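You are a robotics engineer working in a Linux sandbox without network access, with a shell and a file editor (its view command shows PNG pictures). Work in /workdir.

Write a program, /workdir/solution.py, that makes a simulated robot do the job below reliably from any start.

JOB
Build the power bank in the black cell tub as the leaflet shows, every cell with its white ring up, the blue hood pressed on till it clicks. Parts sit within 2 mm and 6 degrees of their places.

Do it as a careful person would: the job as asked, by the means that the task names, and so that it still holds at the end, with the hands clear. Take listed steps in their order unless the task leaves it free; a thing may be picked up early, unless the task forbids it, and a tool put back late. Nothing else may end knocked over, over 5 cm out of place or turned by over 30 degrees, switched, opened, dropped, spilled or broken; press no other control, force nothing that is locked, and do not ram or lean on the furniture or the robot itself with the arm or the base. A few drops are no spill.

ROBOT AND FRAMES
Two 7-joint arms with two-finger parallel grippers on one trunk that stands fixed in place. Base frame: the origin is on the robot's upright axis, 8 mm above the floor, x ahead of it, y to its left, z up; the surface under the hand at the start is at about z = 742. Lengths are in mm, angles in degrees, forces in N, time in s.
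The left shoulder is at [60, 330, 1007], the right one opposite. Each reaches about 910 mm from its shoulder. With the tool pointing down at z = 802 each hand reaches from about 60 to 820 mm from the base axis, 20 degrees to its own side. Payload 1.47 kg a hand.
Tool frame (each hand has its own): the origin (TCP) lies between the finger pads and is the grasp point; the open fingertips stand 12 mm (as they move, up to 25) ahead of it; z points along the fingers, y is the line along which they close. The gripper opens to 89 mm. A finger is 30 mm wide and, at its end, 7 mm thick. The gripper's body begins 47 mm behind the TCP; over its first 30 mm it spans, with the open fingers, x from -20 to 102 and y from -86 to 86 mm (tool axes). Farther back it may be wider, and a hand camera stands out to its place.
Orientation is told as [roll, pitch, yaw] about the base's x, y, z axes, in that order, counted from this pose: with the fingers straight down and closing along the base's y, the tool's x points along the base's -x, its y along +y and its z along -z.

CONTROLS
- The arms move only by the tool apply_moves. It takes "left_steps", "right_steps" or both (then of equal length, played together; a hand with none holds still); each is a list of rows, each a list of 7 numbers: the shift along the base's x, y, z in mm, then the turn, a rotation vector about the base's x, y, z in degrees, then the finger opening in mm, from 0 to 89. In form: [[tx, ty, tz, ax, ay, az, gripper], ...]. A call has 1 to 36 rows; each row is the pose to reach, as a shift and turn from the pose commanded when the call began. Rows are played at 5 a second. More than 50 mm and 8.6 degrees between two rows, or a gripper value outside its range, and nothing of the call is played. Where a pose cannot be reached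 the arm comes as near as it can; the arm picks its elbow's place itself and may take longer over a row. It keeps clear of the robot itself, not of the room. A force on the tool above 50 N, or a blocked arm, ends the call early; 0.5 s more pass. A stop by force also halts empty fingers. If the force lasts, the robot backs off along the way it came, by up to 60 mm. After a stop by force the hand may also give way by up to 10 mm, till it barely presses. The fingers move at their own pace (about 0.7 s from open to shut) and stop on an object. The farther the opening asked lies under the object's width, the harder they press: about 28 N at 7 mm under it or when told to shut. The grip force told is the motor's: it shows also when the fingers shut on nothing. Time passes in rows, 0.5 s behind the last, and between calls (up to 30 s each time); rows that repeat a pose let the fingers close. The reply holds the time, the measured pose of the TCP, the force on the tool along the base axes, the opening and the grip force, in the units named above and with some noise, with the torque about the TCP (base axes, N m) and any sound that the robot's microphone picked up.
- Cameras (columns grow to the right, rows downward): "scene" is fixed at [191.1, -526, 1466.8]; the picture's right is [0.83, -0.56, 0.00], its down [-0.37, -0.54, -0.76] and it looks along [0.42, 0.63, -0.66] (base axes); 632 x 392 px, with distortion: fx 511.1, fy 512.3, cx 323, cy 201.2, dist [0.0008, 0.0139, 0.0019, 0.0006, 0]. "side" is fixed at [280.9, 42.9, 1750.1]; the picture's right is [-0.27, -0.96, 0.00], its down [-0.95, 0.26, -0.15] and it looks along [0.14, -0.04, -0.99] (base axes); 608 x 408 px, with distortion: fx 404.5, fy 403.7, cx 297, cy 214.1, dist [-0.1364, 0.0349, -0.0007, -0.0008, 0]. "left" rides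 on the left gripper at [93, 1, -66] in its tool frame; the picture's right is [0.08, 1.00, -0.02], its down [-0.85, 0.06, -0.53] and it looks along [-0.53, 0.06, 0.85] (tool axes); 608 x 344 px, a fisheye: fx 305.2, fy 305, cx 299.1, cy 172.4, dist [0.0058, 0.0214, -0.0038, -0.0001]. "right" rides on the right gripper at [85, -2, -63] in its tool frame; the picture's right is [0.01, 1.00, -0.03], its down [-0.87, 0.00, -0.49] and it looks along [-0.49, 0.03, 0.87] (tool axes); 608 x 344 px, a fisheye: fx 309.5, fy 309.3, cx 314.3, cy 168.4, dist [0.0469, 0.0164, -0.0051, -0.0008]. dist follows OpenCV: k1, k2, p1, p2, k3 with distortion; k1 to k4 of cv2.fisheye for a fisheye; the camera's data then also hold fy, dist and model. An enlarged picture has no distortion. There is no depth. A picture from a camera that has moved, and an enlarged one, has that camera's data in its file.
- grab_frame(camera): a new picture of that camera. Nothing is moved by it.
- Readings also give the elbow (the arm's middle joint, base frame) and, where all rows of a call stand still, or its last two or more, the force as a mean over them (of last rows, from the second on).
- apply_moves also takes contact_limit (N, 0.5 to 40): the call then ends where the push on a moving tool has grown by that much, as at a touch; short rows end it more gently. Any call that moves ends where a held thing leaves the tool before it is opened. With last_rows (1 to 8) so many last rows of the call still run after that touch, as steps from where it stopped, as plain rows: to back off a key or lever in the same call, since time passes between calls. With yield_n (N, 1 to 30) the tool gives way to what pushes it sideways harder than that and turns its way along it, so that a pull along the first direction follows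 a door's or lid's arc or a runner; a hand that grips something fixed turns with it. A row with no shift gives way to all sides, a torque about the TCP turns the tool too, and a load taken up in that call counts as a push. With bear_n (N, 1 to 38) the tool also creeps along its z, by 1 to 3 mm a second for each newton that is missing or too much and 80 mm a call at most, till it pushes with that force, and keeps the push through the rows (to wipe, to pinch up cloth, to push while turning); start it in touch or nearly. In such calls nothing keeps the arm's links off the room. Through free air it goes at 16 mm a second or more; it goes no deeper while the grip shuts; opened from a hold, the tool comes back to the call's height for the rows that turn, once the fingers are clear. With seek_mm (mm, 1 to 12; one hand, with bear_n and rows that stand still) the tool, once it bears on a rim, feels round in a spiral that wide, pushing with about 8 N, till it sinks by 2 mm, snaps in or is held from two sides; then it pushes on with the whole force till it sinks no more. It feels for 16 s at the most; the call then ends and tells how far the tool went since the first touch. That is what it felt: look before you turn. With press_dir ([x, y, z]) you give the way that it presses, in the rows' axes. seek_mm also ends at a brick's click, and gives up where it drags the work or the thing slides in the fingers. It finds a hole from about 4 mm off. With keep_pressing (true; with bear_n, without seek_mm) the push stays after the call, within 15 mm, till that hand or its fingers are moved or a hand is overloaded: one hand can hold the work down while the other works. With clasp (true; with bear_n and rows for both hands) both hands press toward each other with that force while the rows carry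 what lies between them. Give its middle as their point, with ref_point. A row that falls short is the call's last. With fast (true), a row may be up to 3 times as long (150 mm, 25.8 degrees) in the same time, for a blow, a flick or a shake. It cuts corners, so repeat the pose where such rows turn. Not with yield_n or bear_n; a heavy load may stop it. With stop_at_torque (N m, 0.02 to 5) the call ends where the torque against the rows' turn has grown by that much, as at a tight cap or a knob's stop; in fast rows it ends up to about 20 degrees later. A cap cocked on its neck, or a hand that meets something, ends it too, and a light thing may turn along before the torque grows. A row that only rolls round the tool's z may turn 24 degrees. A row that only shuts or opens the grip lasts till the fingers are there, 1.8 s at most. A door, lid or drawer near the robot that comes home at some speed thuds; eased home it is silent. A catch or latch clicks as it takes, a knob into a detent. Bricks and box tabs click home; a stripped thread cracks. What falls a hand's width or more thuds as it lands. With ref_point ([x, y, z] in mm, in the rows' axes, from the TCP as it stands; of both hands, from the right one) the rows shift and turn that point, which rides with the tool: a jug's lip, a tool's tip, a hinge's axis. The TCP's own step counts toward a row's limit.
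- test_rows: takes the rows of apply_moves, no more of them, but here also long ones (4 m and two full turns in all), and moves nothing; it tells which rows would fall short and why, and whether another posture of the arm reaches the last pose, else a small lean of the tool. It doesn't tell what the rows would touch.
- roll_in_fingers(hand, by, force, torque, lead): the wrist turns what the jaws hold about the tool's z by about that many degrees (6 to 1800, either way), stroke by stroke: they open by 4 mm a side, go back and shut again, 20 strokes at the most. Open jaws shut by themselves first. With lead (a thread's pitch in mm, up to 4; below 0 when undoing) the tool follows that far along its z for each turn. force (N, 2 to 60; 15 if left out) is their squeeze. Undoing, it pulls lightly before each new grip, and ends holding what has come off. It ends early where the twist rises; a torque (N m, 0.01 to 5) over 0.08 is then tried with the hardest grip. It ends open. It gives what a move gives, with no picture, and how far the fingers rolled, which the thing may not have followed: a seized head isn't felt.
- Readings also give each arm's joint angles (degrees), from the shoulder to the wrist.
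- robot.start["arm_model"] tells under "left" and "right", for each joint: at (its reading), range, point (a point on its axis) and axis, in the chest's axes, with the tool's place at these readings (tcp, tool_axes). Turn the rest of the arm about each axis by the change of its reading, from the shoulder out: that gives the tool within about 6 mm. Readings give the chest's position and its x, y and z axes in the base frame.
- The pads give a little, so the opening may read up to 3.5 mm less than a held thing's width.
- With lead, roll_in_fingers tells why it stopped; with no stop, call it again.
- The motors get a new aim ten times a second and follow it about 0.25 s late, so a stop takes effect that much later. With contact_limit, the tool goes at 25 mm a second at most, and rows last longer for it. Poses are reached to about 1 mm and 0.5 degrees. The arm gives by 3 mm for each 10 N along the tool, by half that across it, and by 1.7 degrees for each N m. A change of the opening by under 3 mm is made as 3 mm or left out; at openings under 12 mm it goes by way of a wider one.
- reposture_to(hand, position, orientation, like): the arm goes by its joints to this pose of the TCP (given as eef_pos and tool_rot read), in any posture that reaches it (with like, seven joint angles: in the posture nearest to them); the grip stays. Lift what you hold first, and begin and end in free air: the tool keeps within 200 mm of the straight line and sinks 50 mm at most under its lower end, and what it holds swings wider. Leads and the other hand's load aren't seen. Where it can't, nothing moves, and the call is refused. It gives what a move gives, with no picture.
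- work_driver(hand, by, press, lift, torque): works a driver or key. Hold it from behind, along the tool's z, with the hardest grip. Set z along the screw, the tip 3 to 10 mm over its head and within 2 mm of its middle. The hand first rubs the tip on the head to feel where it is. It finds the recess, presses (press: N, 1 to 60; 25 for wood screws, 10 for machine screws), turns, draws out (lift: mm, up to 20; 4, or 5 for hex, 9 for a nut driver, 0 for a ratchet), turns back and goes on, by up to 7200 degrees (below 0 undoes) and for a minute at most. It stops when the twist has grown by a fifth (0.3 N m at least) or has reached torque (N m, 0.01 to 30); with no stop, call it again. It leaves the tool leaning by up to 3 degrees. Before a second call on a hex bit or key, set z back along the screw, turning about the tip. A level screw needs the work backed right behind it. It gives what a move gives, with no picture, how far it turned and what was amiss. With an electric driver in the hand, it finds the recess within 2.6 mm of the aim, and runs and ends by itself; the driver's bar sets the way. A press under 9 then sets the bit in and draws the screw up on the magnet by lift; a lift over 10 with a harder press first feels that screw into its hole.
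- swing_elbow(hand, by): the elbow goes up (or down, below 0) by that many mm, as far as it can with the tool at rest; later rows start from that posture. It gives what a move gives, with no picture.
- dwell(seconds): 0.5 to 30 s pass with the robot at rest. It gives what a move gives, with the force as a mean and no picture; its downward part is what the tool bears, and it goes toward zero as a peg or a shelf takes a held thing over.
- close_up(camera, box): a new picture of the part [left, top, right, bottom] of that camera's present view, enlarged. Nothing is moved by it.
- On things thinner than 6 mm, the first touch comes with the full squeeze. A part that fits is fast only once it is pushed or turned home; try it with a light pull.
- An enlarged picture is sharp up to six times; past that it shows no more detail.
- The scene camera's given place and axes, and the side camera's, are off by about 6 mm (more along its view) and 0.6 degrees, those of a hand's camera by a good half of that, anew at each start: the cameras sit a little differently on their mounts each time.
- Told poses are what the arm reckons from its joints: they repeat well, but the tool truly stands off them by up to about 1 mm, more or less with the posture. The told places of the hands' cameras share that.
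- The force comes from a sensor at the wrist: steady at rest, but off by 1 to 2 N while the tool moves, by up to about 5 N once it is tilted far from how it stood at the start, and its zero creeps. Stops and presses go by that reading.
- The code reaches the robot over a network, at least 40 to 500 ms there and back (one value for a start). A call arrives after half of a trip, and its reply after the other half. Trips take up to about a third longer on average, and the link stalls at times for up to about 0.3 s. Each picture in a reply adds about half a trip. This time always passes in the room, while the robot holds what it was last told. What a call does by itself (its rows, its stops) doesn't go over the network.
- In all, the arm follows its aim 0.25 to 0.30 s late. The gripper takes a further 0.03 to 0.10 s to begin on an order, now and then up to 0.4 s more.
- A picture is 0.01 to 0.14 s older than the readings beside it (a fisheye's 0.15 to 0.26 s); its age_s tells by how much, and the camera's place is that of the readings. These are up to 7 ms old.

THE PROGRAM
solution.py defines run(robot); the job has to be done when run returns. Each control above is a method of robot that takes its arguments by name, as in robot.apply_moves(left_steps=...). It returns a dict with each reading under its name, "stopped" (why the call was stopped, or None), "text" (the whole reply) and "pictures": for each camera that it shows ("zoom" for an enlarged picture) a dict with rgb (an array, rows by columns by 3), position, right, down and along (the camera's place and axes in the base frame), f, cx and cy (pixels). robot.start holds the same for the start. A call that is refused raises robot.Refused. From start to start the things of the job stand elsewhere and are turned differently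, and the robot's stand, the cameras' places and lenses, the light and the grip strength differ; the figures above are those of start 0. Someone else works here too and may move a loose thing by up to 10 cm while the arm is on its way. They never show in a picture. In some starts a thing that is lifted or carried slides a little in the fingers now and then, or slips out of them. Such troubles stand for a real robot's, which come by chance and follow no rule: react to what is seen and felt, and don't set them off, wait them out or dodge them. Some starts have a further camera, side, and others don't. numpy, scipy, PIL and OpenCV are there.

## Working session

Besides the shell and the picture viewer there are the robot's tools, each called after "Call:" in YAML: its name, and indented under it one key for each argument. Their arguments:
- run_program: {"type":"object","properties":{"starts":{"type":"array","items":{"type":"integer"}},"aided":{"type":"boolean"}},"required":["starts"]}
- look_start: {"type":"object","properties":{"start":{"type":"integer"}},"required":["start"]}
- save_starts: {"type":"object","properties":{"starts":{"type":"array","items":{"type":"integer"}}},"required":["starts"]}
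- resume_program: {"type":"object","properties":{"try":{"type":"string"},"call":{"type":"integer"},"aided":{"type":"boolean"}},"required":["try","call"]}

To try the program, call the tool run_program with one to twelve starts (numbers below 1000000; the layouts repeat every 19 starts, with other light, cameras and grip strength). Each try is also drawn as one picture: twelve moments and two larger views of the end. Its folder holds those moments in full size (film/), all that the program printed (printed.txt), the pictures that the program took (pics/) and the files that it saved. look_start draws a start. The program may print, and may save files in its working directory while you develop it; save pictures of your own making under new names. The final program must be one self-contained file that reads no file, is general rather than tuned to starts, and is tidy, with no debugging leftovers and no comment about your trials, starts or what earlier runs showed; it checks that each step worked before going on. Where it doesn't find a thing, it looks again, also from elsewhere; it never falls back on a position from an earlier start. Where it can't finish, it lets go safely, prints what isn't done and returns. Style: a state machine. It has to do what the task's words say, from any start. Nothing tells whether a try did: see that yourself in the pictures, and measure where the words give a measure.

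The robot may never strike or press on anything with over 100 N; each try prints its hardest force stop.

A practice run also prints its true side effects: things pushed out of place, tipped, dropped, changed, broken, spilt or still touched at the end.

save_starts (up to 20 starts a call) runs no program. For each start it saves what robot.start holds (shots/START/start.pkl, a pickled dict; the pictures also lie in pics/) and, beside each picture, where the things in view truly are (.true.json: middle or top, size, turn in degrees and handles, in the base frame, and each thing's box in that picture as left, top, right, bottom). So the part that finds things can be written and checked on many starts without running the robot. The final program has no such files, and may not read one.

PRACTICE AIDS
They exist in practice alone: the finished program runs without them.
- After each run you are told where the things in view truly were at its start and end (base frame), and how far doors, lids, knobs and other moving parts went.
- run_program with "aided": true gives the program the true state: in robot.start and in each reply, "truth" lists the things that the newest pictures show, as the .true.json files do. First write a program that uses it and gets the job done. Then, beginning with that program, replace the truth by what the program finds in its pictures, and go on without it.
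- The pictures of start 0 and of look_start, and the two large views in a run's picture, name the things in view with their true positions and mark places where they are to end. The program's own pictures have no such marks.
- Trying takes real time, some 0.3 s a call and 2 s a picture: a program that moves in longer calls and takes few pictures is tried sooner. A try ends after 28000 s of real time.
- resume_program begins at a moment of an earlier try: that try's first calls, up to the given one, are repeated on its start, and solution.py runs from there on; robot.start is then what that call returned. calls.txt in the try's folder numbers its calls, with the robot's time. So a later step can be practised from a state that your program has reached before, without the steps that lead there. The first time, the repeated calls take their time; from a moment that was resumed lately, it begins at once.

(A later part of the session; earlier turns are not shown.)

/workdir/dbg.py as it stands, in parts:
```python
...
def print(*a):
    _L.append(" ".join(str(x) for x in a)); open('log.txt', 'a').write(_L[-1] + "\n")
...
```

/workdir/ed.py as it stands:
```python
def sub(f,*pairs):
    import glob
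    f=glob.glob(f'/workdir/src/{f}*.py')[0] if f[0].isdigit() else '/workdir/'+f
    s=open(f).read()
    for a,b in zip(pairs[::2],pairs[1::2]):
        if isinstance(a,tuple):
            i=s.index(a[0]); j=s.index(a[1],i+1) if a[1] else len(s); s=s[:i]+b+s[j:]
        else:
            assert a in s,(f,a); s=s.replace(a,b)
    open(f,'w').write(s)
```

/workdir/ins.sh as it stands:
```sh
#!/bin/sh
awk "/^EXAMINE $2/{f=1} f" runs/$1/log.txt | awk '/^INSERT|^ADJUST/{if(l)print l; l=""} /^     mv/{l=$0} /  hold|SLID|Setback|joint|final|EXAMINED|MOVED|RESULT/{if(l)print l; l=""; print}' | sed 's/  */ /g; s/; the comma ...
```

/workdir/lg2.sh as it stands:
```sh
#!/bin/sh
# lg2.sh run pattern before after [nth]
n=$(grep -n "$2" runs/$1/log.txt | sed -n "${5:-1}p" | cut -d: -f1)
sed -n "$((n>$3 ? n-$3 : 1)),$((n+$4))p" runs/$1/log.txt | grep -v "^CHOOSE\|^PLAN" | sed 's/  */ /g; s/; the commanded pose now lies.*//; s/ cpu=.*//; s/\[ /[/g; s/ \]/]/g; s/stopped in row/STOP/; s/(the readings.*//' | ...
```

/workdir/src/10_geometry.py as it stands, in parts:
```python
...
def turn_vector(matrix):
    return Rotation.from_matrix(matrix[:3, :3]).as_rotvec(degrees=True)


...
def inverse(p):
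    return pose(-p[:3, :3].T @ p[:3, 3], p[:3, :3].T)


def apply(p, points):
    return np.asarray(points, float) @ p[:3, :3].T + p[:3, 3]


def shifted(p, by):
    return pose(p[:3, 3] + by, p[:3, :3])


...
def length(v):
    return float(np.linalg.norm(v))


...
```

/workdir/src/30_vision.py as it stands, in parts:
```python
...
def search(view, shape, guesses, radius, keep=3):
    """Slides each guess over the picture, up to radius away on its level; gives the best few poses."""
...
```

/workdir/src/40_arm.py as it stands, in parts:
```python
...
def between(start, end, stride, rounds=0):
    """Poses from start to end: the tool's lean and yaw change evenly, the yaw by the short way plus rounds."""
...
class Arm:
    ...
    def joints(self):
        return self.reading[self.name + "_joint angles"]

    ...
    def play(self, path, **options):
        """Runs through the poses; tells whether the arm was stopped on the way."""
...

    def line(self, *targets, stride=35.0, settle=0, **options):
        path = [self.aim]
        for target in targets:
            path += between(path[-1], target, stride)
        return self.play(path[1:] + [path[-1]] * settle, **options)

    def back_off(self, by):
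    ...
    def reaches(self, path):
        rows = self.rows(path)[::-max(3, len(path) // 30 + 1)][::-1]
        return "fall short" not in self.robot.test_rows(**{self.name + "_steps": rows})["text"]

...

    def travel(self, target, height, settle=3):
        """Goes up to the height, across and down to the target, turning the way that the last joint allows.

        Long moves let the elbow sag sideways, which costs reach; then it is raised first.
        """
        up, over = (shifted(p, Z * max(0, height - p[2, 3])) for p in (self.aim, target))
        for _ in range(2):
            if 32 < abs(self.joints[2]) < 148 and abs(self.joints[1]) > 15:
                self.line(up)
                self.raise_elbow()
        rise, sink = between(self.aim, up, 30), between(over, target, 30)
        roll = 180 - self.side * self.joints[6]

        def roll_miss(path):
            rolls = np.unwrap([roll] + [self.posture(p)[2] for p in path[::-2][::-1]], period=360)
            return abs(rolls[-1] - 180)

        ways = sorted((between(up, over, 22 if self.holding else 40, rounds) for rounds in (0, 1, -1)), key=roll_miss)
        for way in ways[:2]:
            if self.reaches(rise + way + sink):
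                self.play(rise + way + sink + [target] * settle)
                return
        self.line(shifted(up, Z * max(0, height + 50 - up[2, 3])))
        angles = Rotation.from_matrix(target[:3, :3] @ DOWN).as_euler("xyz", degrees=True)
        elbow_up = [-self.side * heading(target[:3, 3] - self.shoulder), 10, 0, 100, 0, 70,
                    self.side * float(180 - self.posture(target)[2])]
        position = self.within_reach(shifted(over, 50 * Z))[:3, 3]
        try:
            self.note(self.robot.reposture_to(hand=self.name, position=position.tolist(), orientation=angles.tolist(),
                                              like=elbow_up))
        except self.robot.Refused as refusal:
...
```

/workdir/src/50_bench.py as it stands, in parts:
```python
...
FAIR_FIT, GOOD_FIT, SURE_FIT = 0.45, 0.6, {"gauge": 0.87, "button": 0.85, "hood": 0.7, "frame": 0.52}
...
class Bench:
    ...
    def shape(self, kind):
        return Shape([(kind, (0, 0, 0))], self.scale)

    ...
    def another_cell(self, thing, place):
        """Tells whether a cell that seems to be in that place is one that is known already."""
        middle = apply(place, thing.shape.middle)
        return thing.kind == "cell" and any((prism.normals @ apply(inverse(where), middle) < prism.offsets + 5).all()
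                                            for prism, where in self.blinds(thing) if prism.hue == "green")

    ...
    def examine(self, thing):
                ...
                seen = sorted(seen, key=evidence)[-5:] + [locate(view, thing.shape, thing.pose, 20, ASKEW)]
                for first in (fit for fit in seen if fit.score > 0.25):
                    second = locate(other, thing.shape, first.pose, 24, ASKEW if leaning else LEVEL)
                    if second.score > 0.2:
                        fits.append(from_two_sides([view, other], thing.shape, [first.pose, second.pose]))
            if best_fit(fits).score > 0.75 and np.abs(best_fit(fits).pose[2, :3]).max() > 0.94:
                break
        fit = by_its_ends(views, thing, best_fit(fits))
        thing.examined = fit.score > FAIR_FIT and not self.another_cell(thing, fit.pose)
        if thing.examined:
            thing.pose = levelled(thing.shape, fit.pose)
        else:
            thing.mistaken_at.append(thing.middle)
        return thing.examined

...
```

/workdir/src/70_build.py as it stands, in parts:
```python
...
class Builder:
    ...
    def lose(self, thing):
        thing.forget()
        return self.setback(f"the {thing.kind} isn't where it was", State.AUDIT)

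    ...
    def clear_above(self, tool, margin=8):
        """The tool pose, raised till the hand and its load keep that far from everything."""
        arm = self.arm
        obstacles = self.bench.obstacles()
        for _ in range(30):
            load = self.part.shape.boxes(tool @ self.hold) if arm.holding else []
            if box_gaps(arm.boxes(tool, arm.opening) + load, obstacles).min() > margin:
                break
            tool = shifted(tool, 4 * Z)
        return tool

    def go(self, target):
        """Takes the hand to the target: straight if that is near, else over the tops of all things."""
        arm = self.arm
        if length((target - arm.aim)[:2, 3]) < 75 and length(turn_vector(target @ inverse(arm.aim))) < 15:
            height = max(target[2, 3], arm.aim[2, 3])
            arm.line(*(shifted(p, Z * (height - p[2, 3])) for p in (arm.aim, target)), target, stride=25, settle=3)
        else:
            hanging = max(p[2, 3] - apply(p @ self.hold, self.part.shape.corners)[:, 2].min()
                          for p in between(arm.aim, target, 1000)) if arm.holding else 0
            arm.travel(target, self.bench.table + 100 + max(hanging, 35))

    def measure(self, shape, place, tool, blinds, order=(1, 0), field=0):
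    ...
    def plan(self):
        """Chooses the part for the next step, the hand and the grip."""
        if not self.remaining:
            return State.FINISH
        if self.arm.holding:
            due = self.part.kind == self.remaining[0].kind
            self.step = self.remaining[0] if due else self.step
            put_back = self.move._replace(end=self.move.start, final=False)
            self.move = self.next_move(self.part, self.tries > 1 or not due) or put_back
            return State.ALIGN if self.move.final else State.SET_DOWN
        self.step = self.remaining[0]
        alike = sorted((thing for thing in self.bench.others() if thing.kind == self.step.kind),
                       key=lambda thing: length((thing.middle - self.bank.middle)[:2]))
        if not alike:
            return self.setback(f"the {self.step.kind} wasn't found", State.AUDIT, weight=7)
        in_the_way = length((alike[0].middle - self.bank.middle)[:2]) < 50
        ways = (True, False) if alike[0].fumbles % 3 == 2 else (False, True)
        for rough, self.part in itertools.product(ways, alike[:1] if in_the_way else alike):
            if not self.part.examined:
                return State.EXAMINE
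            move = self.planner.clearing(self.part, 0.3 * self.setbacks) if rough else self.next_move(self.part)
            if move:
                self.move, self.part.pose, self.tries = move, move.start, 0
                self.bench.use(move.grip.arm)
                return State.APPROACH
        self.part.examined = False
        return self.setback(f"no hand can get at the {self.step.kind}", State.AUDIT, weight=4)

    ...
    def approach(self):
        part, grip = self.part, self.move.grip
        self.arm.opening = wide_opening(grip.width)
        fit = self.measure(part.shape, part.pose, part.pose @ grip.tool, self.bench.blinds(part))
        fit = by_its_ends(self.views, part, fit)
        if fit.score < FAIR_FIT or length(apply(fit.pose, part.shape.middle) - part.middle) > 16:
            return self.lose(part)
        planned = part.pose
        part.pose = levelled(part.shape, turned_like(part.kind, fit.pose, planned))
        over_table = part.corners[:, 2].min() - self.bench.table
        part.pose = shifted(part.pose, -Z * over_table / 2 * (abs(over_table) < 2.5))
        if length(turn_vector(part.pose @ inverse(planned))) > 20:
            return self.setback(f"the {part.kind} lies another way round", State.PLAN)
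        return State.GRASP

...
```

```bash
cd /workdir && grep -n "Setback" runs/036_start66/log.txt | head -20; awk '/^EXAMINE gauge/{f=1} f' runs/036_start66/log.txt | grep -v "^PLAN" | sed 's/  */ /g; s/; the commanded pose now lies.*//; s/ cpu=.*//; s/\[ /[/g; s/ \]/]/g; s/stopped in row/STOP/; s/(the readings.*//' | cut -c1-170 | head -120
```

```text
146:Setback: the cell slipped out of the fingers
203:Setback: the cell slipped out of the fingers
288:Setback: the cell isn't where it was
321:Setback: the cell slipped out of the fingers
348:Setback: the cell slipped out of the fingers
377:Setback: the cell slipped out of the fingers
556:Setback: the gauge slipped out of the fingers
584:Setback: the gauge isn't where it was
605:Setback: the gauge isn't where it was
660:Setback: the gauge isn't where it was
686:Setback: the fingers didn't get the gauge
702:Setback: the gauge isn't where it was
726:Setback: the gauge isn't where it was
745:Setback: no hand can get at the gauge
772:Setback: the fingers didn't get the gauge
792:Setback: the fingers met something on their way to the gauge
804:Setback: no hand can get at the gauge
EXAMINE gauge right t=1149
 v123 exa 1.00 896
 v124 exa 1.00 896
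 hyp 1.00 893 [557. -247. 772.] [0. -0. 1.]
 hyp 1.00 893 [557. -247. 772.] [0. -0. 1.]
 hyp 1.00 893 [557. -247. 772.] [0. -0. 1.]
 hyp 1.00 896 [557. -247. 772.] [0. -0.01 1.]
 EXAMINED [556.59 -246.75 772.05] axis [-0. 0. 1.] true-est [-0.6 -0.3 -0.] tilt 0
 right w21 final True [560. -247. 796.] lean [-0. -0.] yaw 170 strain 0.1 [337. -257. 850.] lean [0. -0.] yaw 136 strain 0.1
APPROACH gauge right t=1160
 v125 loc 1.00 466 [0. -0.15 0.68] [0.01 0.03 0.03]
 v126 loc 0.94 427 [0.43 -0.16 -0.33] [0.01 0.03 0.05]
 joint 0.97 [556.26 -246.88 768.04] axis [0. -0. 1.] yaw 79.85
GRASP gauge right t=1170
 mv [0.49 0.46 0.44] [0.02 0.1 0.05] F [0. 0.1 0.] w 31.6 
 mv [-0.01 -0.04 -0.16] [0.02 0.1 0.05] F [0.1 0. 0.] w 31.6 4 
 mv [-0.01 -0.04 0.06] [0.02 0.09 0.04] F [0.1 0.1 0.1] w 20.8 
 mv [0.59 0.26 0.04] [0.02 0.1 0.05] F [0.3 0.2 -0.1] w 20.8 
ALIGN gauge right t=1178
 mv [99.83 -11.32 -8.73] [-0.03 -0.36 13.24] F [-0.1 0. 0.] w 12.8 heard: thud STOP 12 (right hand): the held thing left the tool; 
Setback: the gauge slipped out of the fingers
RECOVER gauge right t=1181
AUDIT gauge right t=1184
 done [0, 1, 2, 3, 4, 5, 6, 7] lost ['gauge']
SEARCH gauge right t=1187
 v127 rec gauge[263. -373.] 0.45 119
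 v128 rec gauge[243. -461.] 0.37 92
 v129 rec gauge[430. -194.] 0.36 146
 v130 rec gauge[553. -314.] 0.38 94
 v131 rec gauge[530. -4.] 0.60 146
 v132 rec gauge[234. -72.] 0.37 115
 v133 rec gauge[542. -1.] 0.67 141
 done [0, 1, 2, 3, 4, 5, 6, 7] lost []
EXAMINE gauge right t=1196
 v134 exa 0.61 309
 v135 exa 0.61 309
 hyp 0.61 309 [532. -12. 777.] [0.6 0.16 -0.79]
 hyp 0.57 316 [540. -24. 774.] [0. 0. -1.]
 hyp 0.52 302 [539. -26. 768.] [-0.29 0.86 -0.42]
 hyp 0.52 322 [531. -12. 774.] [-0. 0. -1.]
 EXAMINED [531.68 -11.6 777.15] axis [0.6 0.16 -0.79] true-est [-405.7 -99.4 -727.1] tilt 0
 right w24 rough final False [532. -12. 799.] lean [0. -0.] yaw 165 strain 0.0 [615. -75. 782.] lean [0. -0.] yaw 165 strain 0.0
APPROACH gauge right t=1216
 v136 loc 0.64 160 [-10.58 -5.22 -5.65] [0.01 -0.01 -0.37]
 v137 loc 0.45 150 [8.52 2.81 5.67] [0. 0.01 1.18]
 joint 0.00
Setback: the gauge isn't where it was
AUDIT gauge right t=1237
 done [0, 1, 2, 3, 4, 5, 6, 7] lost ['gauge']
SEARCH gauge right t=1242
 v138 rec gauge[542. -1.] 0.67 141
 done [0, 1, 2, 3, 4, 5, 6, 7] lost []
EXAMINE gauge right t=1251
 v139 exa 0.51 742
 v140 exa 0.51 742
 hyp 0.61 322 [510. -25. 729.] [0.04 0.01 -1.]
 hyp 0.51 301 [540. -26. 769.] [-0.3 0.87 -0.4]
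 hyp 0.51 742 [532. -12. 777.] [-0.58 -0.16 0.8]
 hyp 0.48 271 [542. -28. 756.] [-0.45 -0.29 -0.84]
 EXAMINED [531.71 -11.8 776.52] axis [-0.58 -0.16 0.8] true-est [-405.7 -99.2 -726.5] tilt 0
 left w21 rough final False [532. -12. 802.] lean [0. 0.] yaw 15 strain 0.0 [390. -120. 786.] lean [-0. 0.] yaw 105 strain 0.0
APPROACH gauge left t=1037
 v141 loc 0.34 461 [4.58 2.43 5.94] [-0.01 0.02 -2.36]
 v142 loc 0.35 467 [-11.23 -0.97 -2.25] [-0. 0. -1.05]
 joint 0.26 [548.54 -7.7 749.35] axis [-0.59 -0.13 0.8] yaw -73.58
Setback: the gauge isn't where it was
AUDIT gauge left t=1309
 done [0, 1, 2, 3, 4, 5, 6, 7] lost ['gauge']
SEARCH gauge left t=1316
 v143 rec gauge[508. -75.] 0.00 0
 v144 rec gauge[508. -75.] 0.51 80
 v145 rec gauge[508. -75.] 0.59 165
 v146 recL gauge[508. -75.] 0.00 0
 v147 rec gauge[543. 22.] 0.59 140
 v148 rec gauge[543. 22.] 0.60 144
 v149 rec gauge[543. 22.] 0.58 159
 v150 recL gauge[543. 22.] 0.60 139
 v151 rec gauge[488. -85.] 0.00 0
 v152 rec gauge[488. -85.] 0.54 140
 v153 rec gauge[488. -85.] 0.60 162
 v154 rec gauge[504. -73.] 0.33 55
 v155 rec gauge[504. -73.] 0.56 153
 v156 rec gauge[504. -73.] 0.59 167
 v157 rec gauge[531. -8.] 0.55 106
 v158 rec gauge[531. -8.] 0.58 105
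 v159 rec gauge[531. -8.] 0.73 112
 v160 rec gauge[588. 33.] 0.61 138
 v161 rec gauge[588. 33.] 0.63 140
 v162 rec gauge[588. 33.] 0.45 159
 v163 rec gauge[530. 40.] 0.64 140
 v164 rec gauge[530. 40.] 0.65 144
 v165 rec gauge[530. 40.] 0.60 159
 v166 rec gauge[342. -257.] 0.00 0
 v167 rec gauge[342. -257.] 0.00 0
 v168 rec gauge[342. -257.] 0.55 211
 v169 rec gauge[521. 22.] 0.62 141
 v170 rec gauge[521. 22.] 0.63 145
 v171 rec gauge[521. 22.] 0.59 159
 v172 rec gauge[581. 50.] 0.68 139
 v173 rec gauge[581. 50.] 0.59 140
 v174 rec gauge[581. 50.] 0.63 159
 v175 rec gauge[520. 24.] 0.59 143
 v176 rec gauge[520. 24.] 0.65 149
 v177 rec gauge[520. 24.] 0.64 159
 v178 recL gauge[520. 24.] 0.89 132
 done [0, 1, 2, 3, 4, 5, 6, 7] lost []
EXAMINE gauge right t=1360
 v179 exa 0.61 304
 v180 exa 0.61 304
 hyp 0.61 304 [515. 46. 768.] [0.2 -0.84 -0.5]
 hyp 0.58 301 [526. 34. 771.] [0.69 0.3 -0.66]
 hyp 0.52 296 [524. 25. 773.] [-0.31 0.95 0.]
 hyp 0.52 296 [524. 25. 773.] [-0.31 0.95 0.]
 EXAMINED [515.41 45.96 767.51] axis [0.2 -0.84 -0.5] true-est [-389.4 -157. -717.5] tilt 0
 right w23 rough final False [512. 59. 792.] lean [7. 2.] yaw 105 strain 0.0 [602. -78. 786.] lean [-2. 7.] yaw -165 strain 0.0
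APPROACH gauge right t=1378
 v181 loc 0.66 152 [-0.03 1.84 -3.3] [-0.01 -0.01 1.16]
 v182 loc 0.24 351 [-1.03 4.54 1.95] [-0. -0. 7.78]
Setback: the gauge isn't where it was
AUDIT gauge right t=1401
```

```bash
cd /workdir && cat sl.py; for r in 033 034 035 036; do python sl.py $r; done 2>&1 | cut -c1-200 | head -70
```

```text
import glob,re,sys
for d in sorted(glob.glob('runs/*/log.txt')):
    if int(d[5:8])<int(sys.argv[1]): continue
    L=open(d).read().splitlines()
    for i,l in enumerate(L):
        if 'slipped' in l and l.startswith('Setback') and not L[i-1].startswith('DROPPED'):
            st=[x.split()[0]+x.split()[3][1:] for x in L[:i+2] if re.match(r'[A-Z_]+ \w+ \w+ t=',x)][-3:]
            src=[re.sub(' +',' ',x.split(']')[0].split('[')[1]) for x in L[:i] if ' final ' in x][-1:]
            ex=[re.sub(' +',' ',x) for x in L[i:] if 'EXAMINED' in x][:1]
            print(d[5:-8],l.split()[2],*st,src,*[e.split('axis')[0]+e.split(']')[-1] for e in ex])
033_start41 cell GRASP=364 ALIGN=372 RECOVER=375 ['358. 124. 823.']  EXAMINED [439.1 -97.96 752.09]  tilt 90
033_start41 hood GRASP=1034 ALIGN=1042 RECOVER=1044 ['570. 75. 817.']  EXAMINED [558.65 41.55 777.35]  tilt 0
033_start42 cell GRASP=434 ALIGN=443 RECOVER=446 ['480. -0. 837.']  EXAMINED [473.38 19.55 791.91]  tilt 0
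033_start42 cell GRASP=539 SET_DOWN=547 RECOVER=551 ['689. 18. 833.']  EXAMINED [541.83 36.14 768.12]  tilt 90
033_start44 frame GRASP=420 ALIGN=428 RECOVER=431 [' 496. -159. 770.']  EXAMINED [ 420.85 -134.99 745.62]  tilt 180
033_start46 frame GRASP=498 ALIGN=507 RECOVER=509 [' 387. -133. 776.']  EXAMINED [284.13 -54.64 752.78]  tilt 0
033_start46 frame GRASP=560 ALIGN=569 RECOVER=571 ['283. -55. 770.']  EXAMINED [283.46 -56.05 752.43]  tilt 180
033_start47 cell GRASP=133 ALIGN=140 RECOVER=145 ['535. -11. 834.']  EXAMINED [458.49 -64.43 763.44]  tilt 90
033_start47 cell GRASP=195 SET_DOWN=202 RECOVER=210 ['441. -85. 789.']  EXAMINED [394.82 -45.11 763.26]  tilt 90
033_start47 cell GRASP=264 SET_DOWN=271 RECOVER=278 ['361. -48. 784.']  EXAMINED [402.4 -78.6 762.5]  tilt 90
033_start47 cell APPROACH=122 GRASP=328 RECOVER=334 ['409. -52. 788.']  EXAMINED [401.78 -79.69 763.35]  tilt 90
034_start51 cell APPROACH=141 GRASP=163 RECOVER=171 ['455. 198. 839.']  EXAMINED [455.5 198.19 794.94]  tilt 0
034_start52 cell APPROACH=166 GRASP=176 RECOVER=184 ['389. 78. 840.']  EXAMINED [390.49 77.81 796.39]  tilt 0
034_start52 cell GRASP=222 ALIGN=229 RECOVER=230 ['390. 78. 841.']  EXAMINED [389.79 77.92 796.14]  tilt 0
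034_start52 cell APPROACH=313 GRASP=320 RECOVER=328 ['439. 121. 840.']  EXAMINED [439.11 122.31 796.06]  tilt 0
034_start52 cell GRASP=505 ALIGN=512 RECOVER=517 ['346. 128. 840.']  EXAMINED [529.89 39.61 768.34]  tilt 90
034_start52 gauge GRASP=820 ALIGN=827 RECOVER=829 [' 479. -158. 801.']  EXAMINED [ 474.57 -168.61 768.44]  tilt 0
035_start59 cell GRASP=375 ALIGN=382 RECOVER=384 ['496. 145. 838.']  EXAMINED [515.97 180.54 770.81]  tilt 81
035_start59 board GRASP=652 ALIGN=660 RECOVER=663 [' 378. -100. 801.']  EXAMINED [301.31 39.91 760.41]  tilt 163
035_start61 cell GRASP=435 ALIGN=443 RECOVER=448 ['480. -1. 837.']  EXAMINED [436.64 33.35 768.7 ]  tilt 90
035_start66 cell GRASP=304 ALIGN=312 RECOVER=314 ['565. 46. 834.']  EXAMINED [564.67 45.26 791.56]  tilt 0
035_start66 cell APPROACH=434 GRASP=442 RECOVER=450 ['609. 60. 834.']  EXAMINED [608.37 59.94 791.43]  tilt 0
035_start70 cell GRASP=241 ALIGN=250 RECOVER=252 ['459. 243. 839.']  EXAMINED [384.06 222.86 768.14]  tilt 90
035_start70 board ALIGN=703 AUDIT=709 RECOVER=712 [' 364. -115. 804.']  EXAMINED [390.81 152.82 765.99]  tilt 0
035_start70 hood GRASP=935 SET_DOWN=944 RECOVER=954 ['310. 147. 797.']  EXAMINED [521.33 114.08 794.44]  tilt 0
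036_start66 cell GRASP=324 ALIGN=332 RECOVER=334 ['622. 17. 834.']  EXAMINED [ 625.88 -179.24 763.56]  tilt 90
036_start66 cell GRASP=451 SET_DOWN=459 RECOVER=464 [' 630. -242. 788.']  EXAMINED [ 463.55 -110.06 762.41]  tilt 90
036_start66 cell GRASP=711 SET_DOWN=718 RECOVER=724 ['393. -47. 789.']  EXAMINED [439.35 -34.86 763.45]  tilt 90
036_start66 cell APPROACH=585 GRASP=784 RECOVER=793 ['444. -8. 789.']  EXAMINED [439.71 -32.76 762.41]  tilt 90
036_start66 cell GRASP=846 SET_DOWN=853 RECOVER=860 ['443. -6. 788.']  EXAMINED [478.55 88.6 762.28]  tilt 90
036_start66 gauge GRASP=1170 ALIGN=1178 RECOVER=1181 [' 560. -247. 796.']  EXAMINED [531.68 -11.6 777.15]  tilt 0
036_start89 hood GRASP=756 ALIGN=764 RECOVER=766 ['540. -75. 833.']  EXAMINED [555.3 -10.19 794.56]  tilt 0
036_start94 cell APPROACH=370 GRASP=378 RECOVER=385 ['376. 92. 821.']  EXAMINED [374.27 92.87 776.36]  tilt 0
036_start94 frame GRASP=486 ALIGN=494 RECOVER=498 [' 401. -197. 770.']  EXAMINED [ 556. -104.38 745.09]  
036_start94 frame GRASP=614 ALIGN=622 RECOVER=624 ['580. -61. 763.']  EXAMINED [ 623.7 -123.39 745.35]  tilt 180
036_start94 frame APPROACH=787 GRASP=806 RECOVER=814 ['529. 24. 764.']  EXAMINED [522.44 14.47 746.3 ]  tilt 0
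034_start51 cell APPROACH=141 GRASP=163 RECOVER=171 ['455. 198. 839.']  EXAMINED [455.5 198.19 794.94]  tilt 0
034_start52 cell APPROACH=166 GRASP=176 RECOVER=184 ['389. 78. 840.']  EXAMINED [390.49 77.81 796.39]  tilt 0
034_start52 cell GRASP=222 ALIGN=229 RECOVER=230 ['390. 78. 841.']  EXAMINED [389.79 77.92 796.14]  tilt 0
034_start52 cell APPROACH=313 GRASP=320 RECOVER=328 ['439. 121. 840.']  EXAMINED [439.11 122.31 796.06]  tilt 0
034_start52 cell GRASP=505 ALIGN=512 RECOVER=517 ['346. 128. 840.']  EXAMINED [529.89 39.61 768.34]  tilt 90
034_start52 gauge GRASP=820 ALIGN=827 RECOVER=829 [' 479. -158. 801.']  EXAMINED [ 474.57 -168.61 768.44]  tilt 0
035_start59 cell GRASP=375 ALIGN=382 RECOVER=384 ['496. 145. 838.']  EXAMINED [515.97 180.54 770.81]  tilt 81
035_start59 board GRASP=652 ALIGN=660 RECOVER=663 [' 378. -100. 801.']  EXAMINED [301.31 39.91 760.41]  tilt 163
035_start61 cell GRASP=435 ALIGN=443 RECOVER=448 ['480. -1. 837.']  EXAMINED [436.64 33.35 768.7 ]  tilt 90
035_start66 cell GRASP=304 ALIGN=312 RECOVER=314 ['565. 46. 834.']  EXAMINED [564.67 45.26 791.56]  tilt 0
035_start66 cell APPROACH=434 GRASP=442 RECOVER=450 ['609. 60. 834.']  EXAMINED [608.37 59.94 791.43]  tilt 0
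035_start70 cell GRASP=241 ALIGN=250 RECOVER=252 ['459. 243. 839.']  EXAMINED [384.06 222.86 768.14]  tilt 90
035_start70 board ALIGN=703 AUDIT=709 RECOVER=712 [' 364. -115. 804.']  EXAMINED [390.81 152.82 765.99]  tilt 0
035_start70 hood GRASP=935 SET_DOWN=944 RECOVER=954 ['310. 147. 797.']  EXAMINED [521.33 114.08 794.44]  tilt 0
036_start66 cell GRASP=324 ALIGN=332 RECOVER=334 ['622. 17. 834.']  EXAMINED [ 625.88 -179.24 763.56]  tilt 90
036_start66 cell GRASP=451 SET_DOWN=459 RECOVER=464 [' 630. -242. 788.']  EXAMINED [ 463.55 -110.06 762.41]  tilt 90
036_start66 cell GRASP=711 SET_DOWN=718 RECOVER=724 ['393. -47. 789.']  EXAMINED [439.35 -34.86 763.45]  tilt 90
036_start66 cell APPROACH=585 GRASP=784 RECOVER=793 ['444. -8. 789.']  EXAMINED [439.71 -32.76 762.41]  tilt 90
036_start66 cell GRASP=846 SET_DOWN=853 RECOVER=860 ['443. -6. 788.']  EXAMINED [478.55 88.6 762.28]  tilt 90
036_start66 gauge GRASP=1170 ALIGN=1178 RECOVER=1181 [' 560. -247. 796.']  EXAMINED [531.68 -11.6 777.15]  tilt 0
036_start89 hood GRASP=756 ALIGN=764 RECOVER=766 ['540. -75. 833.']  EXAMINED [555.3 -10.19 794.56]  tilt 0
036_start94 cell APPROACH=370 GRASP=378 RECOVER=385 ['376. 92. 821.']  EXAMINED [374.27 92.87 776.36]  tilt 0
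036_start94 frame GRASP=486 ALIGN=494 RECOVER=498 [' 401. -197. 770.']  EXAMINED [ 556. -104.38 745.09]  
036_start94 frame GRASP=614 ALIGN=622 RECOVER=624 ['580. -61. 763.']  EXAMINED [ 623.7 -123.39 745.35]  tilt 180
036_start94 frame APPROACH=787 GRASP=806 RECOVER=814 ['529. 24. 764.']  EXAMINED [522.44 14.47 746.3 ]  tilt 0
035_start59 cell GRASP=375 ALIGN=382 RECOVER=384 ['496. 145. 838.']  EXAMINED [515.97 180.54 770.81]  tilt 81
035_start59 board GRASP=652 ALIGN=660 RECOVER=663 [' 378. -100. 801.']  EXAMINED [301.31 39.91 760.41]  tilt 163
035_start61 cell GRASP=435 ALIGN=443 RECOVER=448 ['480. -1. 837.']  EXAMINED [436.64 33.35 768.7 ]  tilt 90
035_start66 cell GRASP=304 ALIGN=312 RECOVER=314 ['565. 46. 834.']  EXAMINED [564.67 45.26 791.56]  tilt 0
035_start66 cell APPROACH=434 GRASP=442 RECOVER=450 ['609. 60. 834.']  EXAMINED [608.37 59.94 791.43]  tilt 0
035_start70 cell GRASP=241 ALIGN=250 RECOVER=252 ['459. 243. 839.']  EXAMINED [384.06 222.86 768.14]  tilt 90
035_start70 board ALIGN=703 AUDIT=709 RECOVER=712 [' 364. -115. 804.']  EXAMINED [390.81 152.82 765.99]  tilt 0
035_start70 hood GRASP=935 SET_DOWN=944 RECOVER=954 ['310. 147. 797.']  EXAMINED [521.33 114.08 794.44]  tilt 0
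036_start66 cell GRASP=324 ALIGN=332 RECOVER=334 ['622. 17. 834.']  EXAMINED [ 625.88 -179.24 763.56]  tilt 90
```

View /workdir/runs/036_start66/film.png

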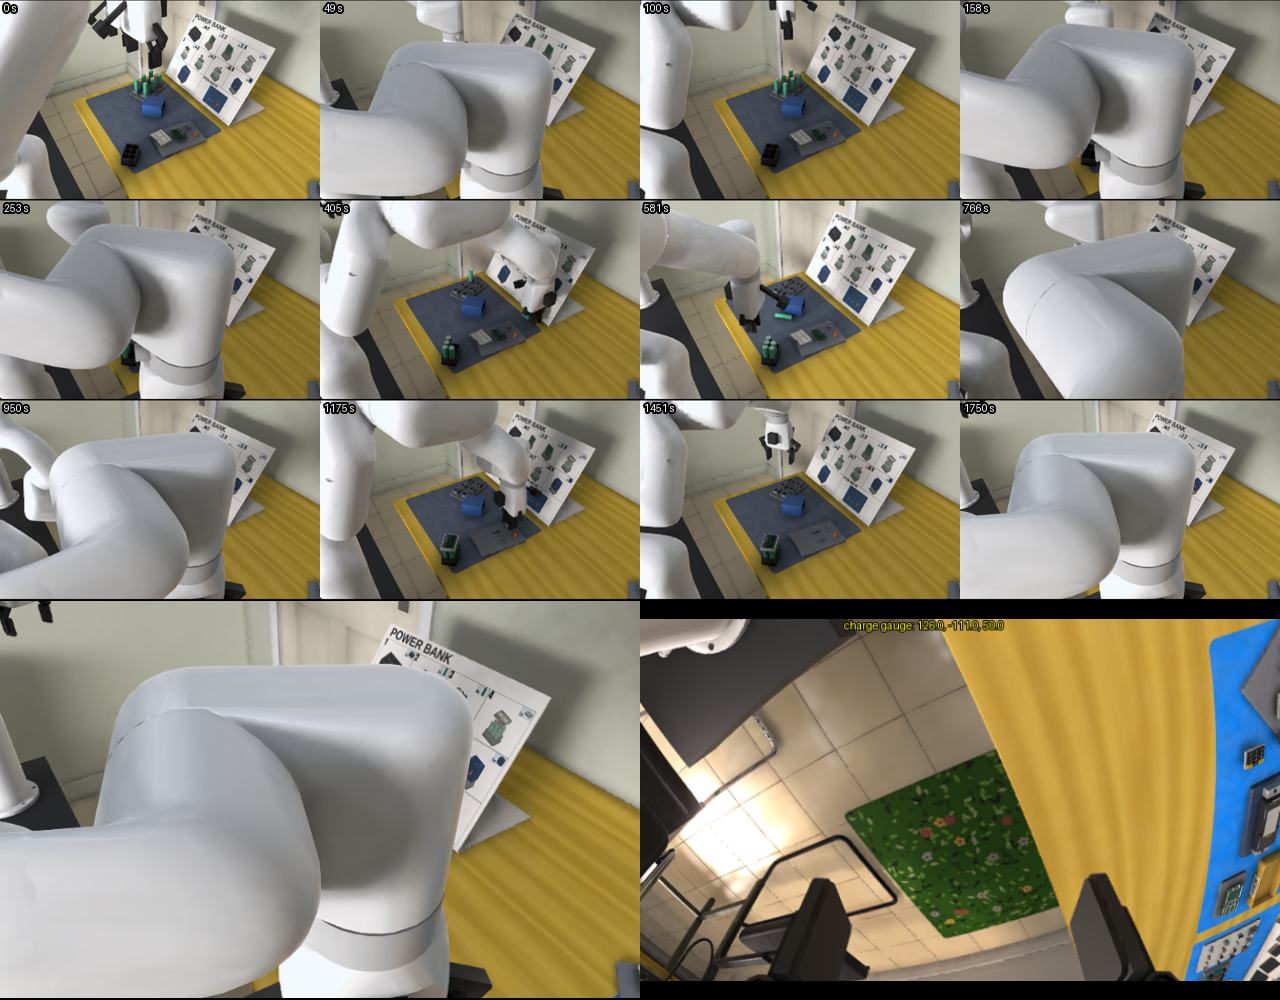

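```bash
cd /workdir && cat > a.py <<'E'
import glob,re,collections,numpy as np
R=collections.defaultdict(list)
for d in sorted(glob.glob('runs/*/log.txt')):
    if int(d[5:8])<24: continue
    L=open(d).read().splitlines()
    for i,l in enumerate(L):
        if l.startswith('EXAMINE '): kind=l.split()[1]; sc=None
        if ' exa ' in l: sc=float(l.split()[2]); seen=int(l.split()[3])
        if 'EXAMINED' in l and 'true-est' in l:
            e=np.array(l.split('true-est')[1].split(']')[0].replace('[','').split(),float)
            R[kind,np.linalg.norm(e)<8].append((sc,d[5:-8].replace('_start','/'),l.split()[-1]))
for k in sorted(R):
    v=sorted(R[k]); print(k,len(v),*(v[:7] if k[1] else v[-7:]))
E
python a.py
```

```text
('board', np.False_) 5 (0.46, '030/14', '163') (0.57, '030/14', '163') (0.67, '030/14', '163') (0.75, '030/14', '163') (0.8, '030/14', '163')
('board', np.True_) 77 (0.7, '033/42', '0') (0.73, '027/9', '0') (0.76, '027/9', '0') (0.76, '030/0', '0') (0.78, '025/7', '0') (0.78, '033/49', '0') (0.79, '032/30', '0')
('button', np.True_) 95 (0.67, '030/17', '116') (0.67, '032/29', '90') (0.8, '025/8', '0') (0.8, '027/18', '116') (0.8, '032/27', '90') (0.83, '032/29', '0') (0.84, '033/49', '0')
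('cell', np.False_) 2 (0.26, '031/24', '0') (0.47, '031/24', '0')
('cell', np.True_) 100 (0.55, '031/24', '0') (0.6, '030/14', '90') (0.61, '033/42', '0') (0.69, '027/9', '0') (0.69, '027/9', '0') (0.75, '032/25', '90') (0.77, '030/3', '90')
('frame', np.False_) 4 (0.45, '026/17', '43') (0.49, '026/17', '45') (0.56, '026/17', '43') (0.58, '026/17', '45')
('frame', np.True_) 84 (0.67, '033/46', '0') (0.71, '030/17', '0') (0.74, '032/29', '0') (0.75, '025/14', '0') (0.75, '032/26', '0') (0.77, '032/25', '0') (0.77, '033/42', '0')
('gauge', np.False_) 10 (0.61, '036/66', '0') (0.61, '036/66', '0') (0.62, '036/66', '0') (0.63, '036/66', '0') (0.66, '036/66', '0') (0.67, '036/66', '0') (0.7, '036/66', '0')
('gauge', np.True_) 90 (0.75, '032/27', '90') (0.75, '032/27', '90') (0.75, '033/49', '0') (0.76, '032/25', '0') (0.77, '025/13', '0') (0.77, '032/27', '0') (0.78, '032/29', '0')
('hood', np.True_) 143 (0.6, '033/42', '90') (0.66, '033/43', '90') (0.67, '025/14', '180') (0.69, '033/49', '90') (0.71, '025/8', '90') (0.72, '032/26', '90') (0.72, '032/27', '90')
```

```bash
cd /workdir && cat > a.py <<'E'
import glob,re
for d in sorted(glob.glob('runs/*/log.txt')):
    if d[5:8] not in ('025','027','033','034','036'): continue
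    L=open(d).read().splitlines()
    for i,l in enumerate(L):
        if l.startswith('Setback') and 'slipped' not in l:
            st=[x.split()[0] for x in L[:i] if re.match(r'[A-Z_]+ \w+ \w+ t=',x)][-1:]
            if not (d[5:-8]=='036_start66' and 'gauge' in l): print(d[5:-8],*st,l[8:70])
        if 'left the tool' in l and int(d[5:8])>32: print('        ',d[5:-8],re.sub(' +',' ',l.split(']')[0]),re.search(r'row \d+',l)[0])
E
python a.py
```

```text
025_start14 INSERT  the button didn't go in
025_start14 INSERT  the button didn't go in
025_start14 PLAN  no hand can bring the hood to its seat
025_start14 PLAN  no hand can bring the hood to its seat
025_start14 PLAN  no hand can bring the hood to its seat
025_start14 PLAN  no hand can bring the hood to its seat
027_start15 EXAMINE  it found no way there; nothing moved
027_start15 EXAMINE  it found no way there; nothing moved
027_start15 EXAMINE  it found no way there; nothing moved
027_start15 EXAMINE  it found no way there; nothing moved
027_start15 EXAMINE  it found no way there; nothing moved
027_start15 EXAMINE  it found no way there; nothing moved
027_start15 EXAMINE  it found no way there; nothing moved
027_start15 EXAMINE  it found no way there; nothing moved
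027_start15 EXAMINE  it found no way there; nothing moved
027_start15 EXAMINE  it found no way there; nothing moved
027_start15 EXAMINE  it found no way there; nothing moved
027_start15 EXAMINE  it found no way there; nothing moved
027_start15 EXAMINE  it found no way there; nothing moved
027_start16 APPROACH  the hood lies another way round
027_start16 APPROACH  the hood lies another way round
027_start16 APPROACH  the arm fell short
027_start16 APPROACH  the arm fell short
027_start16 APPROACH  the arm fell short
027_start18 SET_DOWN  it found no way there; nothing moved
027_start18 SET_DOWN  it found no way there; nothing moved
027_start18 SET_DOWN  it found no way there; nothing moved
027_start18 SET_DOWN  it found no way there; nothing moved
027_start18 SET_DOWN  it found no way there; nothing moved
027_start18 APPROACH  it found no way there; nothing moved
027_start18 APPROACH  it found no way there; nothing moved
027_start18 APPROACH  it found no way there; nothing moved
027_start18 APPROACH  it found no way there; nothing moved
027_start18 SET_DOWN  the arm fell short
027_start18 SET_DOWN  it found no way there; nothing moved
027_start18 APPROACH  the hood lies another way round
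027_start9 EXAMINE  the hood isn't where it was
033_start38 APPROACH  the hood lies another way round
         033_start41  mv [-82.79 73.86 12.12 row 9
033_start41 GRASP  the fingers met something on their way to the cell
033_start41 GRASP  the fingers met something on their way to the cell
         033_start41  mv [ -0.55 109.02 -17.11 row 7
         033_start42  mv [ 19.52 -59.65 10.38 row 9
         033_start42  mv [-0.59 0.17 38.99 row 16
033_start42 APPROACH  the cell isn't where it was
         033_start44  mv [ 28.43 -18.61 -3.66 row 13
033_start44 APPROACH  the hood isn't where it was
         033_start46  mv [-0.52 0.4 -0.1  row 3
         033_start47  mv [196.75 157.85 12.14 row 5
         033_start47  mv [ 1.62 -2.22 82.38 row 25
         033_start47  mv [-2.32 18.68 81.12 row 21
         033_start47  mv [-0.5 0.33 0.66 row 4
033_start47 APPROACH  the hood lies another way round
033_start49 INSERT  the button didn't go in
033_start49 INSERT  the button didn't go in
033_start49 APPROACH  the hood lies another way round
034_start50 APPROACH  the hood isn't where it was
         034_start51  mv [ 0.12 -0.01 0.6  row 4
         034_start52  mv [-0.14 -0.08 0.76 row 4
         034_start52  mv [-68.78 53.64 -51.5  row 1
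         034_start52  mv [-0.08 0.19 -0.03 row 4
         034_start52  mv [-0.48 -0.12 8.48 row 22
         034_start52  mv [-12.47 -82.18 -23.14 row 5
034_start52 APPROACH  the hood lies another way round
         036_start66  mv [317.01 225.97 8.09 row 4
         036_start66  mv [ 47.78 -58.94 82.02 row 23
036_start66 APPROACH  the cell isn't where it was
         036_start66  mv [18.96 48.56 82.76 row 10
         036_start66  mv [0.31 0.1 0.18 row 4
         036_start66  mv [ 0.61 -0.03 82.78 row 27
         036_start66  mv [ 99.83 -11.32 -8.73 row 12
036_start76 APPROACH  the hood isn't where it was
036_start79 APPROACH  the hood lies another way round
         036_start89  mv [-0.52 0.25 0.4  row 3
036_start89 EXAMINE  the hood isn't where it was
         036_start94  mv [-0.37 -0.1 0.07 row 4
         036_start94  mv [ -84.16 -124.07 -4.39 row 14
         036_start94  mv [-0.05 -0.51 0.49 row 3
         036_start94  mv [ 0.43 0.46 -0.22 row 4
036_start94 APPROACH  the hood isn't where it was
```

```bash
cd /workdir && W=170 ./lg2.sh 036_start76 'Setback' 14 14; echo; W=170 ./lg2.sh 036_start79 'Setback' 8 8;  echo; W=170 ./lg2.sh 036_start94 'Setback: the hood' 8 14; sed -n 1,30p runs/036_start76/log.txt | grep hood
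```

```text
RESULT button [0.25 -0.18 -0.27] [0. 0. 0.]
EXAMINE hood left t=658
 v91 exa 0.91 444
 v92 exa 0.91 444
 hyp 0.91 444 [572. -183. 766.] [0.68 -0.73 0.]
 hyp 0.91 444 [572. -183. 766.] [0.68 -0.73 -0.]
 hyp 0.91 444 [572. -183. 766.] [0.68 -0.73 -0.]
 hyp 0.90 444 [572. -183. 766.] [0.68 -0.73 -0.]
 EXAMINED [571.85 -183. 766.17] axis [0.68 -0.73 0.] true-est [0.1 0. 0.8] tilt 90
 right w70 final False [574. -185. 785.] lean [-0. -0.] yaw -47 strain 0.0 [583. -46. 785.] lean [0. 0.] yaw -150 strain 0.0
APPROACH hood right t=675
 v93 loc 0.02 180 [-4.98 15.51 0.15] [0. -0. 0.29]
Setback: the hood isn't where it was
AUDIT hood right t=688
 done [0, 1, 2, 3, 4, 5, 6, 7, 8, 9] lost ['hood']
SEARCH hood right t=693
 v94 rec hood[579. -85.] 0.82 263
 done [0, 1, 2, 3, 4, 5, 6, 7, 8, 9] lost []
EXAMINE hood right t=701
 v95 exa 0.81 424
 v96 exa 0.81 424
 hyp 0.81 424 [589. -92. 766.] [0.65 -0.76 -0.]
 hyp 0.79 424 [589. -92. 766.] [0.65 -0.76 -0.]
 hyp 0.73 424 [589. -92. 766.] [0.65 -0.76 0.]
 hyp 0.72 444 [589. -92. 766.] [-0.65 0.76 0.]
 EXAMINED [589.28 -91.8 766.19] axis [0.65 -0.76 -0.] true-est [0.7 -0.2 0.8] tilt 90

 hyp 0.82 444 [624. 87. 765.] [0.17 -0.98 -0.]
 EXAMINED [624.38 86.81 765.12] axis [0.17 -0.98 -0.] true-est [0.6 0.2 0.9] tilt 90
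 right w65 final False [629. 63. 780.] lean [30. 5.] yaw 100 strain 0.1 [557. 82. 802.] lean [-30. -52.] yaw 150 strain 0.1
APPROACH hood right t=559
 v94 loc 0.60 277 [-0.24 0.13 1.17] [-0.02 0.01 0.25]
 v95 loc 0.57 270 [0.04 0.59 -0.29] [0.05 0.04 0.23]
 joint 0.57 [618.11 121.48 766.36] axis [0.18 -0.98 0.] yaw -169.74
Setback: the hood lies another way round
 right w65 final False [629. 63. 781.] lean [30. 5.] yaw 100 strain 0.1 [557. 82. 802.] lean [-30. -52.] yaw 150 strain 0.1
APPROACH hood right t=601
 v96 loc 0.81 278 [-0.05 0.09 0.17] [0.03 0.02 -0.06]
 v97 loc 0.89 270 [0.33 0.25 0.15] [-0.07 0.02 -0.]
 joint 0.81 [618.43 120.57 767.14] axis [0.18 -0.98 0.] yaw 10.23
GRASP hood right t=613
 mv [0.24 0.37 -0.45] [-0.1 -0.02 -0.03] F [-0.7 0. -0.1] w 76.4 

 hyp 0.86 445 [496. -15. 764.] [0.5 0.87 -0.]
 hyp 0.86 445 [496. -15. 764.] [0.5 0.87 -0.]
 EXAMINED [495.86 -14.74 763.65] axis [0.5 0.87 -0.] true-est [-0.9 -0.3 1.4] tilt 90
 left w64 final False [508. 6. 778.] lean [-26. 15.] yaw -120 strain 0.0 [557. -7. 800.] lean [30. -52.] yaw -150 strain 0.1
APPROACH hood left t=1183
 v181 loc 0.70 277 [-0.48 -0.43 1.17] [-0.1 0.05 -0.01]
 v182 loc 0.02 267 [-1.7 -12.26 0.33] [-0. -0. 0.16]
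Setback: the hood isn't where it was
AUDIT hood left t=1204
 done [0, 1, 2, 3, 4, 5, 6, 7, 8, 9] lost ['hood']
SEARCH hood left t=1212
 v183 rec hood[568. -16.] 0.98 110
 done [0, 1, 2, 3, 4, 5, 6, 7, 8, 9] lost []
EXAMINE hood left t=1226
 v184 exa 0.77 425
 v185 exa 0.77 425
 hyp 0.77 425 [581. -28. 764.] [0.49 0.87 -0.]
 hyp 0.77 425 [581. -28. 764.] [0.49 0.87 -0.]
 hyp 0.76 425 [581. -28. 764.] [0.49 0.87 -0.01]
 hyp 0.70 444 [581. -28. 765.] [-0.49 -0.87 0.]
 EXAMINED [581.06 -28.15 764.49] axis [0.49 0.87 -0.] true-est [-0.1 0.2 0.5] tilt 90
   v2 rec hood[ 558. -166.] 0.82 267
```

```bash
cd /workdir && cp -r src old/src_036 && python - <<'E'
from ed import sub
sub('40','''    def line(self, *targets, stride=35.0, settle=0, **options):
        path = [self.aim]
        for target in targets:
            path += between(path[-1], target, stride)
        return self.play(path[1:] + [path[-1]] * settle, **options)
''','''    def through(self, targets, stride):
        return [p for start, end in itertools.pairwise([self.aim, *targets]) for p in between(start, end, stride)]

    def line(self, *targets, stride=35.0, settle=0, **options):
        return self.play(self.through(targets, stride) + [targets[-1]] * settle, **options)
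''','''    def travel(self, target, height, settle=3):
        """Goes up to the height, across and down to the target, turning the way that the last joint allows.

        Long moves let the elbow sag sideways, which costs reach; then it is raised first.
        """
''','''    def travel(self, target, height, settle=3, lowered=None):
        """Goes up to the height, across and down to the target, turning the way that the last joint allows.

        Long moves let the elbow sag sideways, which costs reach; then it is raised first.
        lowered, if given, makes a lower way of the way across.
        """
''','''        rise, sink = between(self.aim, up, 30), between(over, target, 30)
        roll = 180 - self.side * self.joints[6]
''','''        roll, stride = 180 - self.side * self.joints[6], 22 if self.holding else 36
''','''        ways = sorted((between(up, over, 22 if self.holding else 40, rounds) for rounds in (0, 1, -1)), key=roll_miss)
        for way in ways[:2]:
            if self.reaches(rise + way + sink):
                self.play(rise + way + sink + [target] * settle)
                return
''','''        ways = sorted(([up, *between(up, over, stride - 1, rounds)] for rounds in (0, 1, -1)), key=roll_miss)
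        for way in ([lowered(ways[0])] if lowered else []) + ways[:2]:
            path = self.through([*way, target], stride)
            if self.reaches(path):
                self.play(path + [target] * settle)
                return
''')
sub('70','''    def go(self, target):
        """Takes the hand to the target: straight if that is near, else over the tops of all things."""
        arm = self.arm
        if length((target - arm.aim)[:2, 3]) < 75 and length(turn_vector(target @ inverse(arm.aim))) < 15:
            height = max(target[2, 3], arm.aim[2, 3])
            arm.line(*(shifted(p, Z * (height - p[2, 3])) for p in (arm.aim, target)), target, stride=25, settle=3)
        else:
            hanging = max(p[2, 3] - apply(p @ self.hold, self.part.shape.corners)[:, 2].min()
                          for p in between(arm.aim, target, 1000)) if arm.holding else 0
            arm.travel(target, self.bench.table + 100 + max(hanging, 35))
''','''    def lowered(self, way):
        """The way brought down to a little above what lies beneath it, as parts are best carried."""
        grounded = [shifted(p, Z * (self.bench.table + 45 - p[2, 3])) for p in way]
        heights = ndimage.maximum_filter1d([self.clear_above(p, 25)[2, 3] for p in grounded], 3)
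        return [shifted(p, Z * min(height - p[2, 3], 0)) for p, height in zip(way, heights)]

    def go(self, target):
        """Takes the hand to the target: straight if that is near, else over the things on the way."""
        arm = self.arm
        if length((target - arm.aim)[:2, 3]) < 75 and length(turn_vector(target @ inverse(arm.aim))) < 15:
            height = max(target[2, 3], arm.aim[2, 3])
            arm.line(*(shifted(p, Z * (height - p[2, 3])) for p in (arm.aim, target)), target, stride=25, settle=3)
        elif arm.holding:
            hanging = max(p[2, 3] - apply(p @ self.hold, self.part.shape.corners)[:, 2].min()
                          for p in between(arm.aim, target, 1000))
            arm.travel(target, self.bench.table + 100 + max(hanging, 35), lowered=self.lowered)
        else:
            arm.travel(target, self.bench.table + 135)
''','for _ in range(30):\n            load','for _ in range(36):\n            load',
'''        if fit.score < FAIR_FIT or length(apply(fit.pose, part.shape.middle) - part.middle) > 16:
            return self.lose(part)
''','''        if fit.score < FAIR_FIT or length(apply(fit.pose, part.shape.middle) - part.middle) > 16:
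            part.mistaken_at.append(part.middle)
            return self.lose(part)
''','''        if not alike:
''','''        if not alike:
            for thing in self.bench.lost:
                thing.mistaken_at.clear()
''')
sub('50','''        thing.examined = fit.score > FAIR_FIT and not self.another_cell(thing, fit.pose)
''','''        needed = max(FAIR_FIT, SURE_FIT.get(thing.kind, GOOD_FIT) - 0.22)
        thing.examined = fit.score > needed and not self.another_cell(thing, fit.pose)
''')
E
grep -n "shifted(.*Z \* (.* - .*\[2, 3\]))" src/*.py | cut -c1-170;  grep -n "Z \* max(0" src/*.py
```

```text
src/70_build.py:70:        grounded = [shifted(p, Z * (self.bench.table + 45 - p[2, 3])) for p in way]
src/70_build.py:79:            arm.line(*(shifted(p, Z * (height - p[2, 3])) for p in (arm.aim, target)), target, stride=25, settle=3)
src/70_build.py:288:        arm.line(shifted(seated, Z * (arm.aim[2, 3] - seated[2, 3])), stride=5)
src/70_build.py:311:            place = shifted(fit.pose, Z * (bank.pose[2, 3] - fit.pose[2, 3]))
src/70_build.py:377:        guess = levelled(bank.shape, shifted(bank.pose, Z * (bank.level - bank.pose[2, 3])), within=30)
src/40_arm.py:188:        up, over = (shifted(p, Z * max(0, height - p[2, 3])) for p in (self.aim, target))
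src/40_arm.py:205:        self.line(shifted(up, Z * max(0, height + 50 - up[2, 3])))
```

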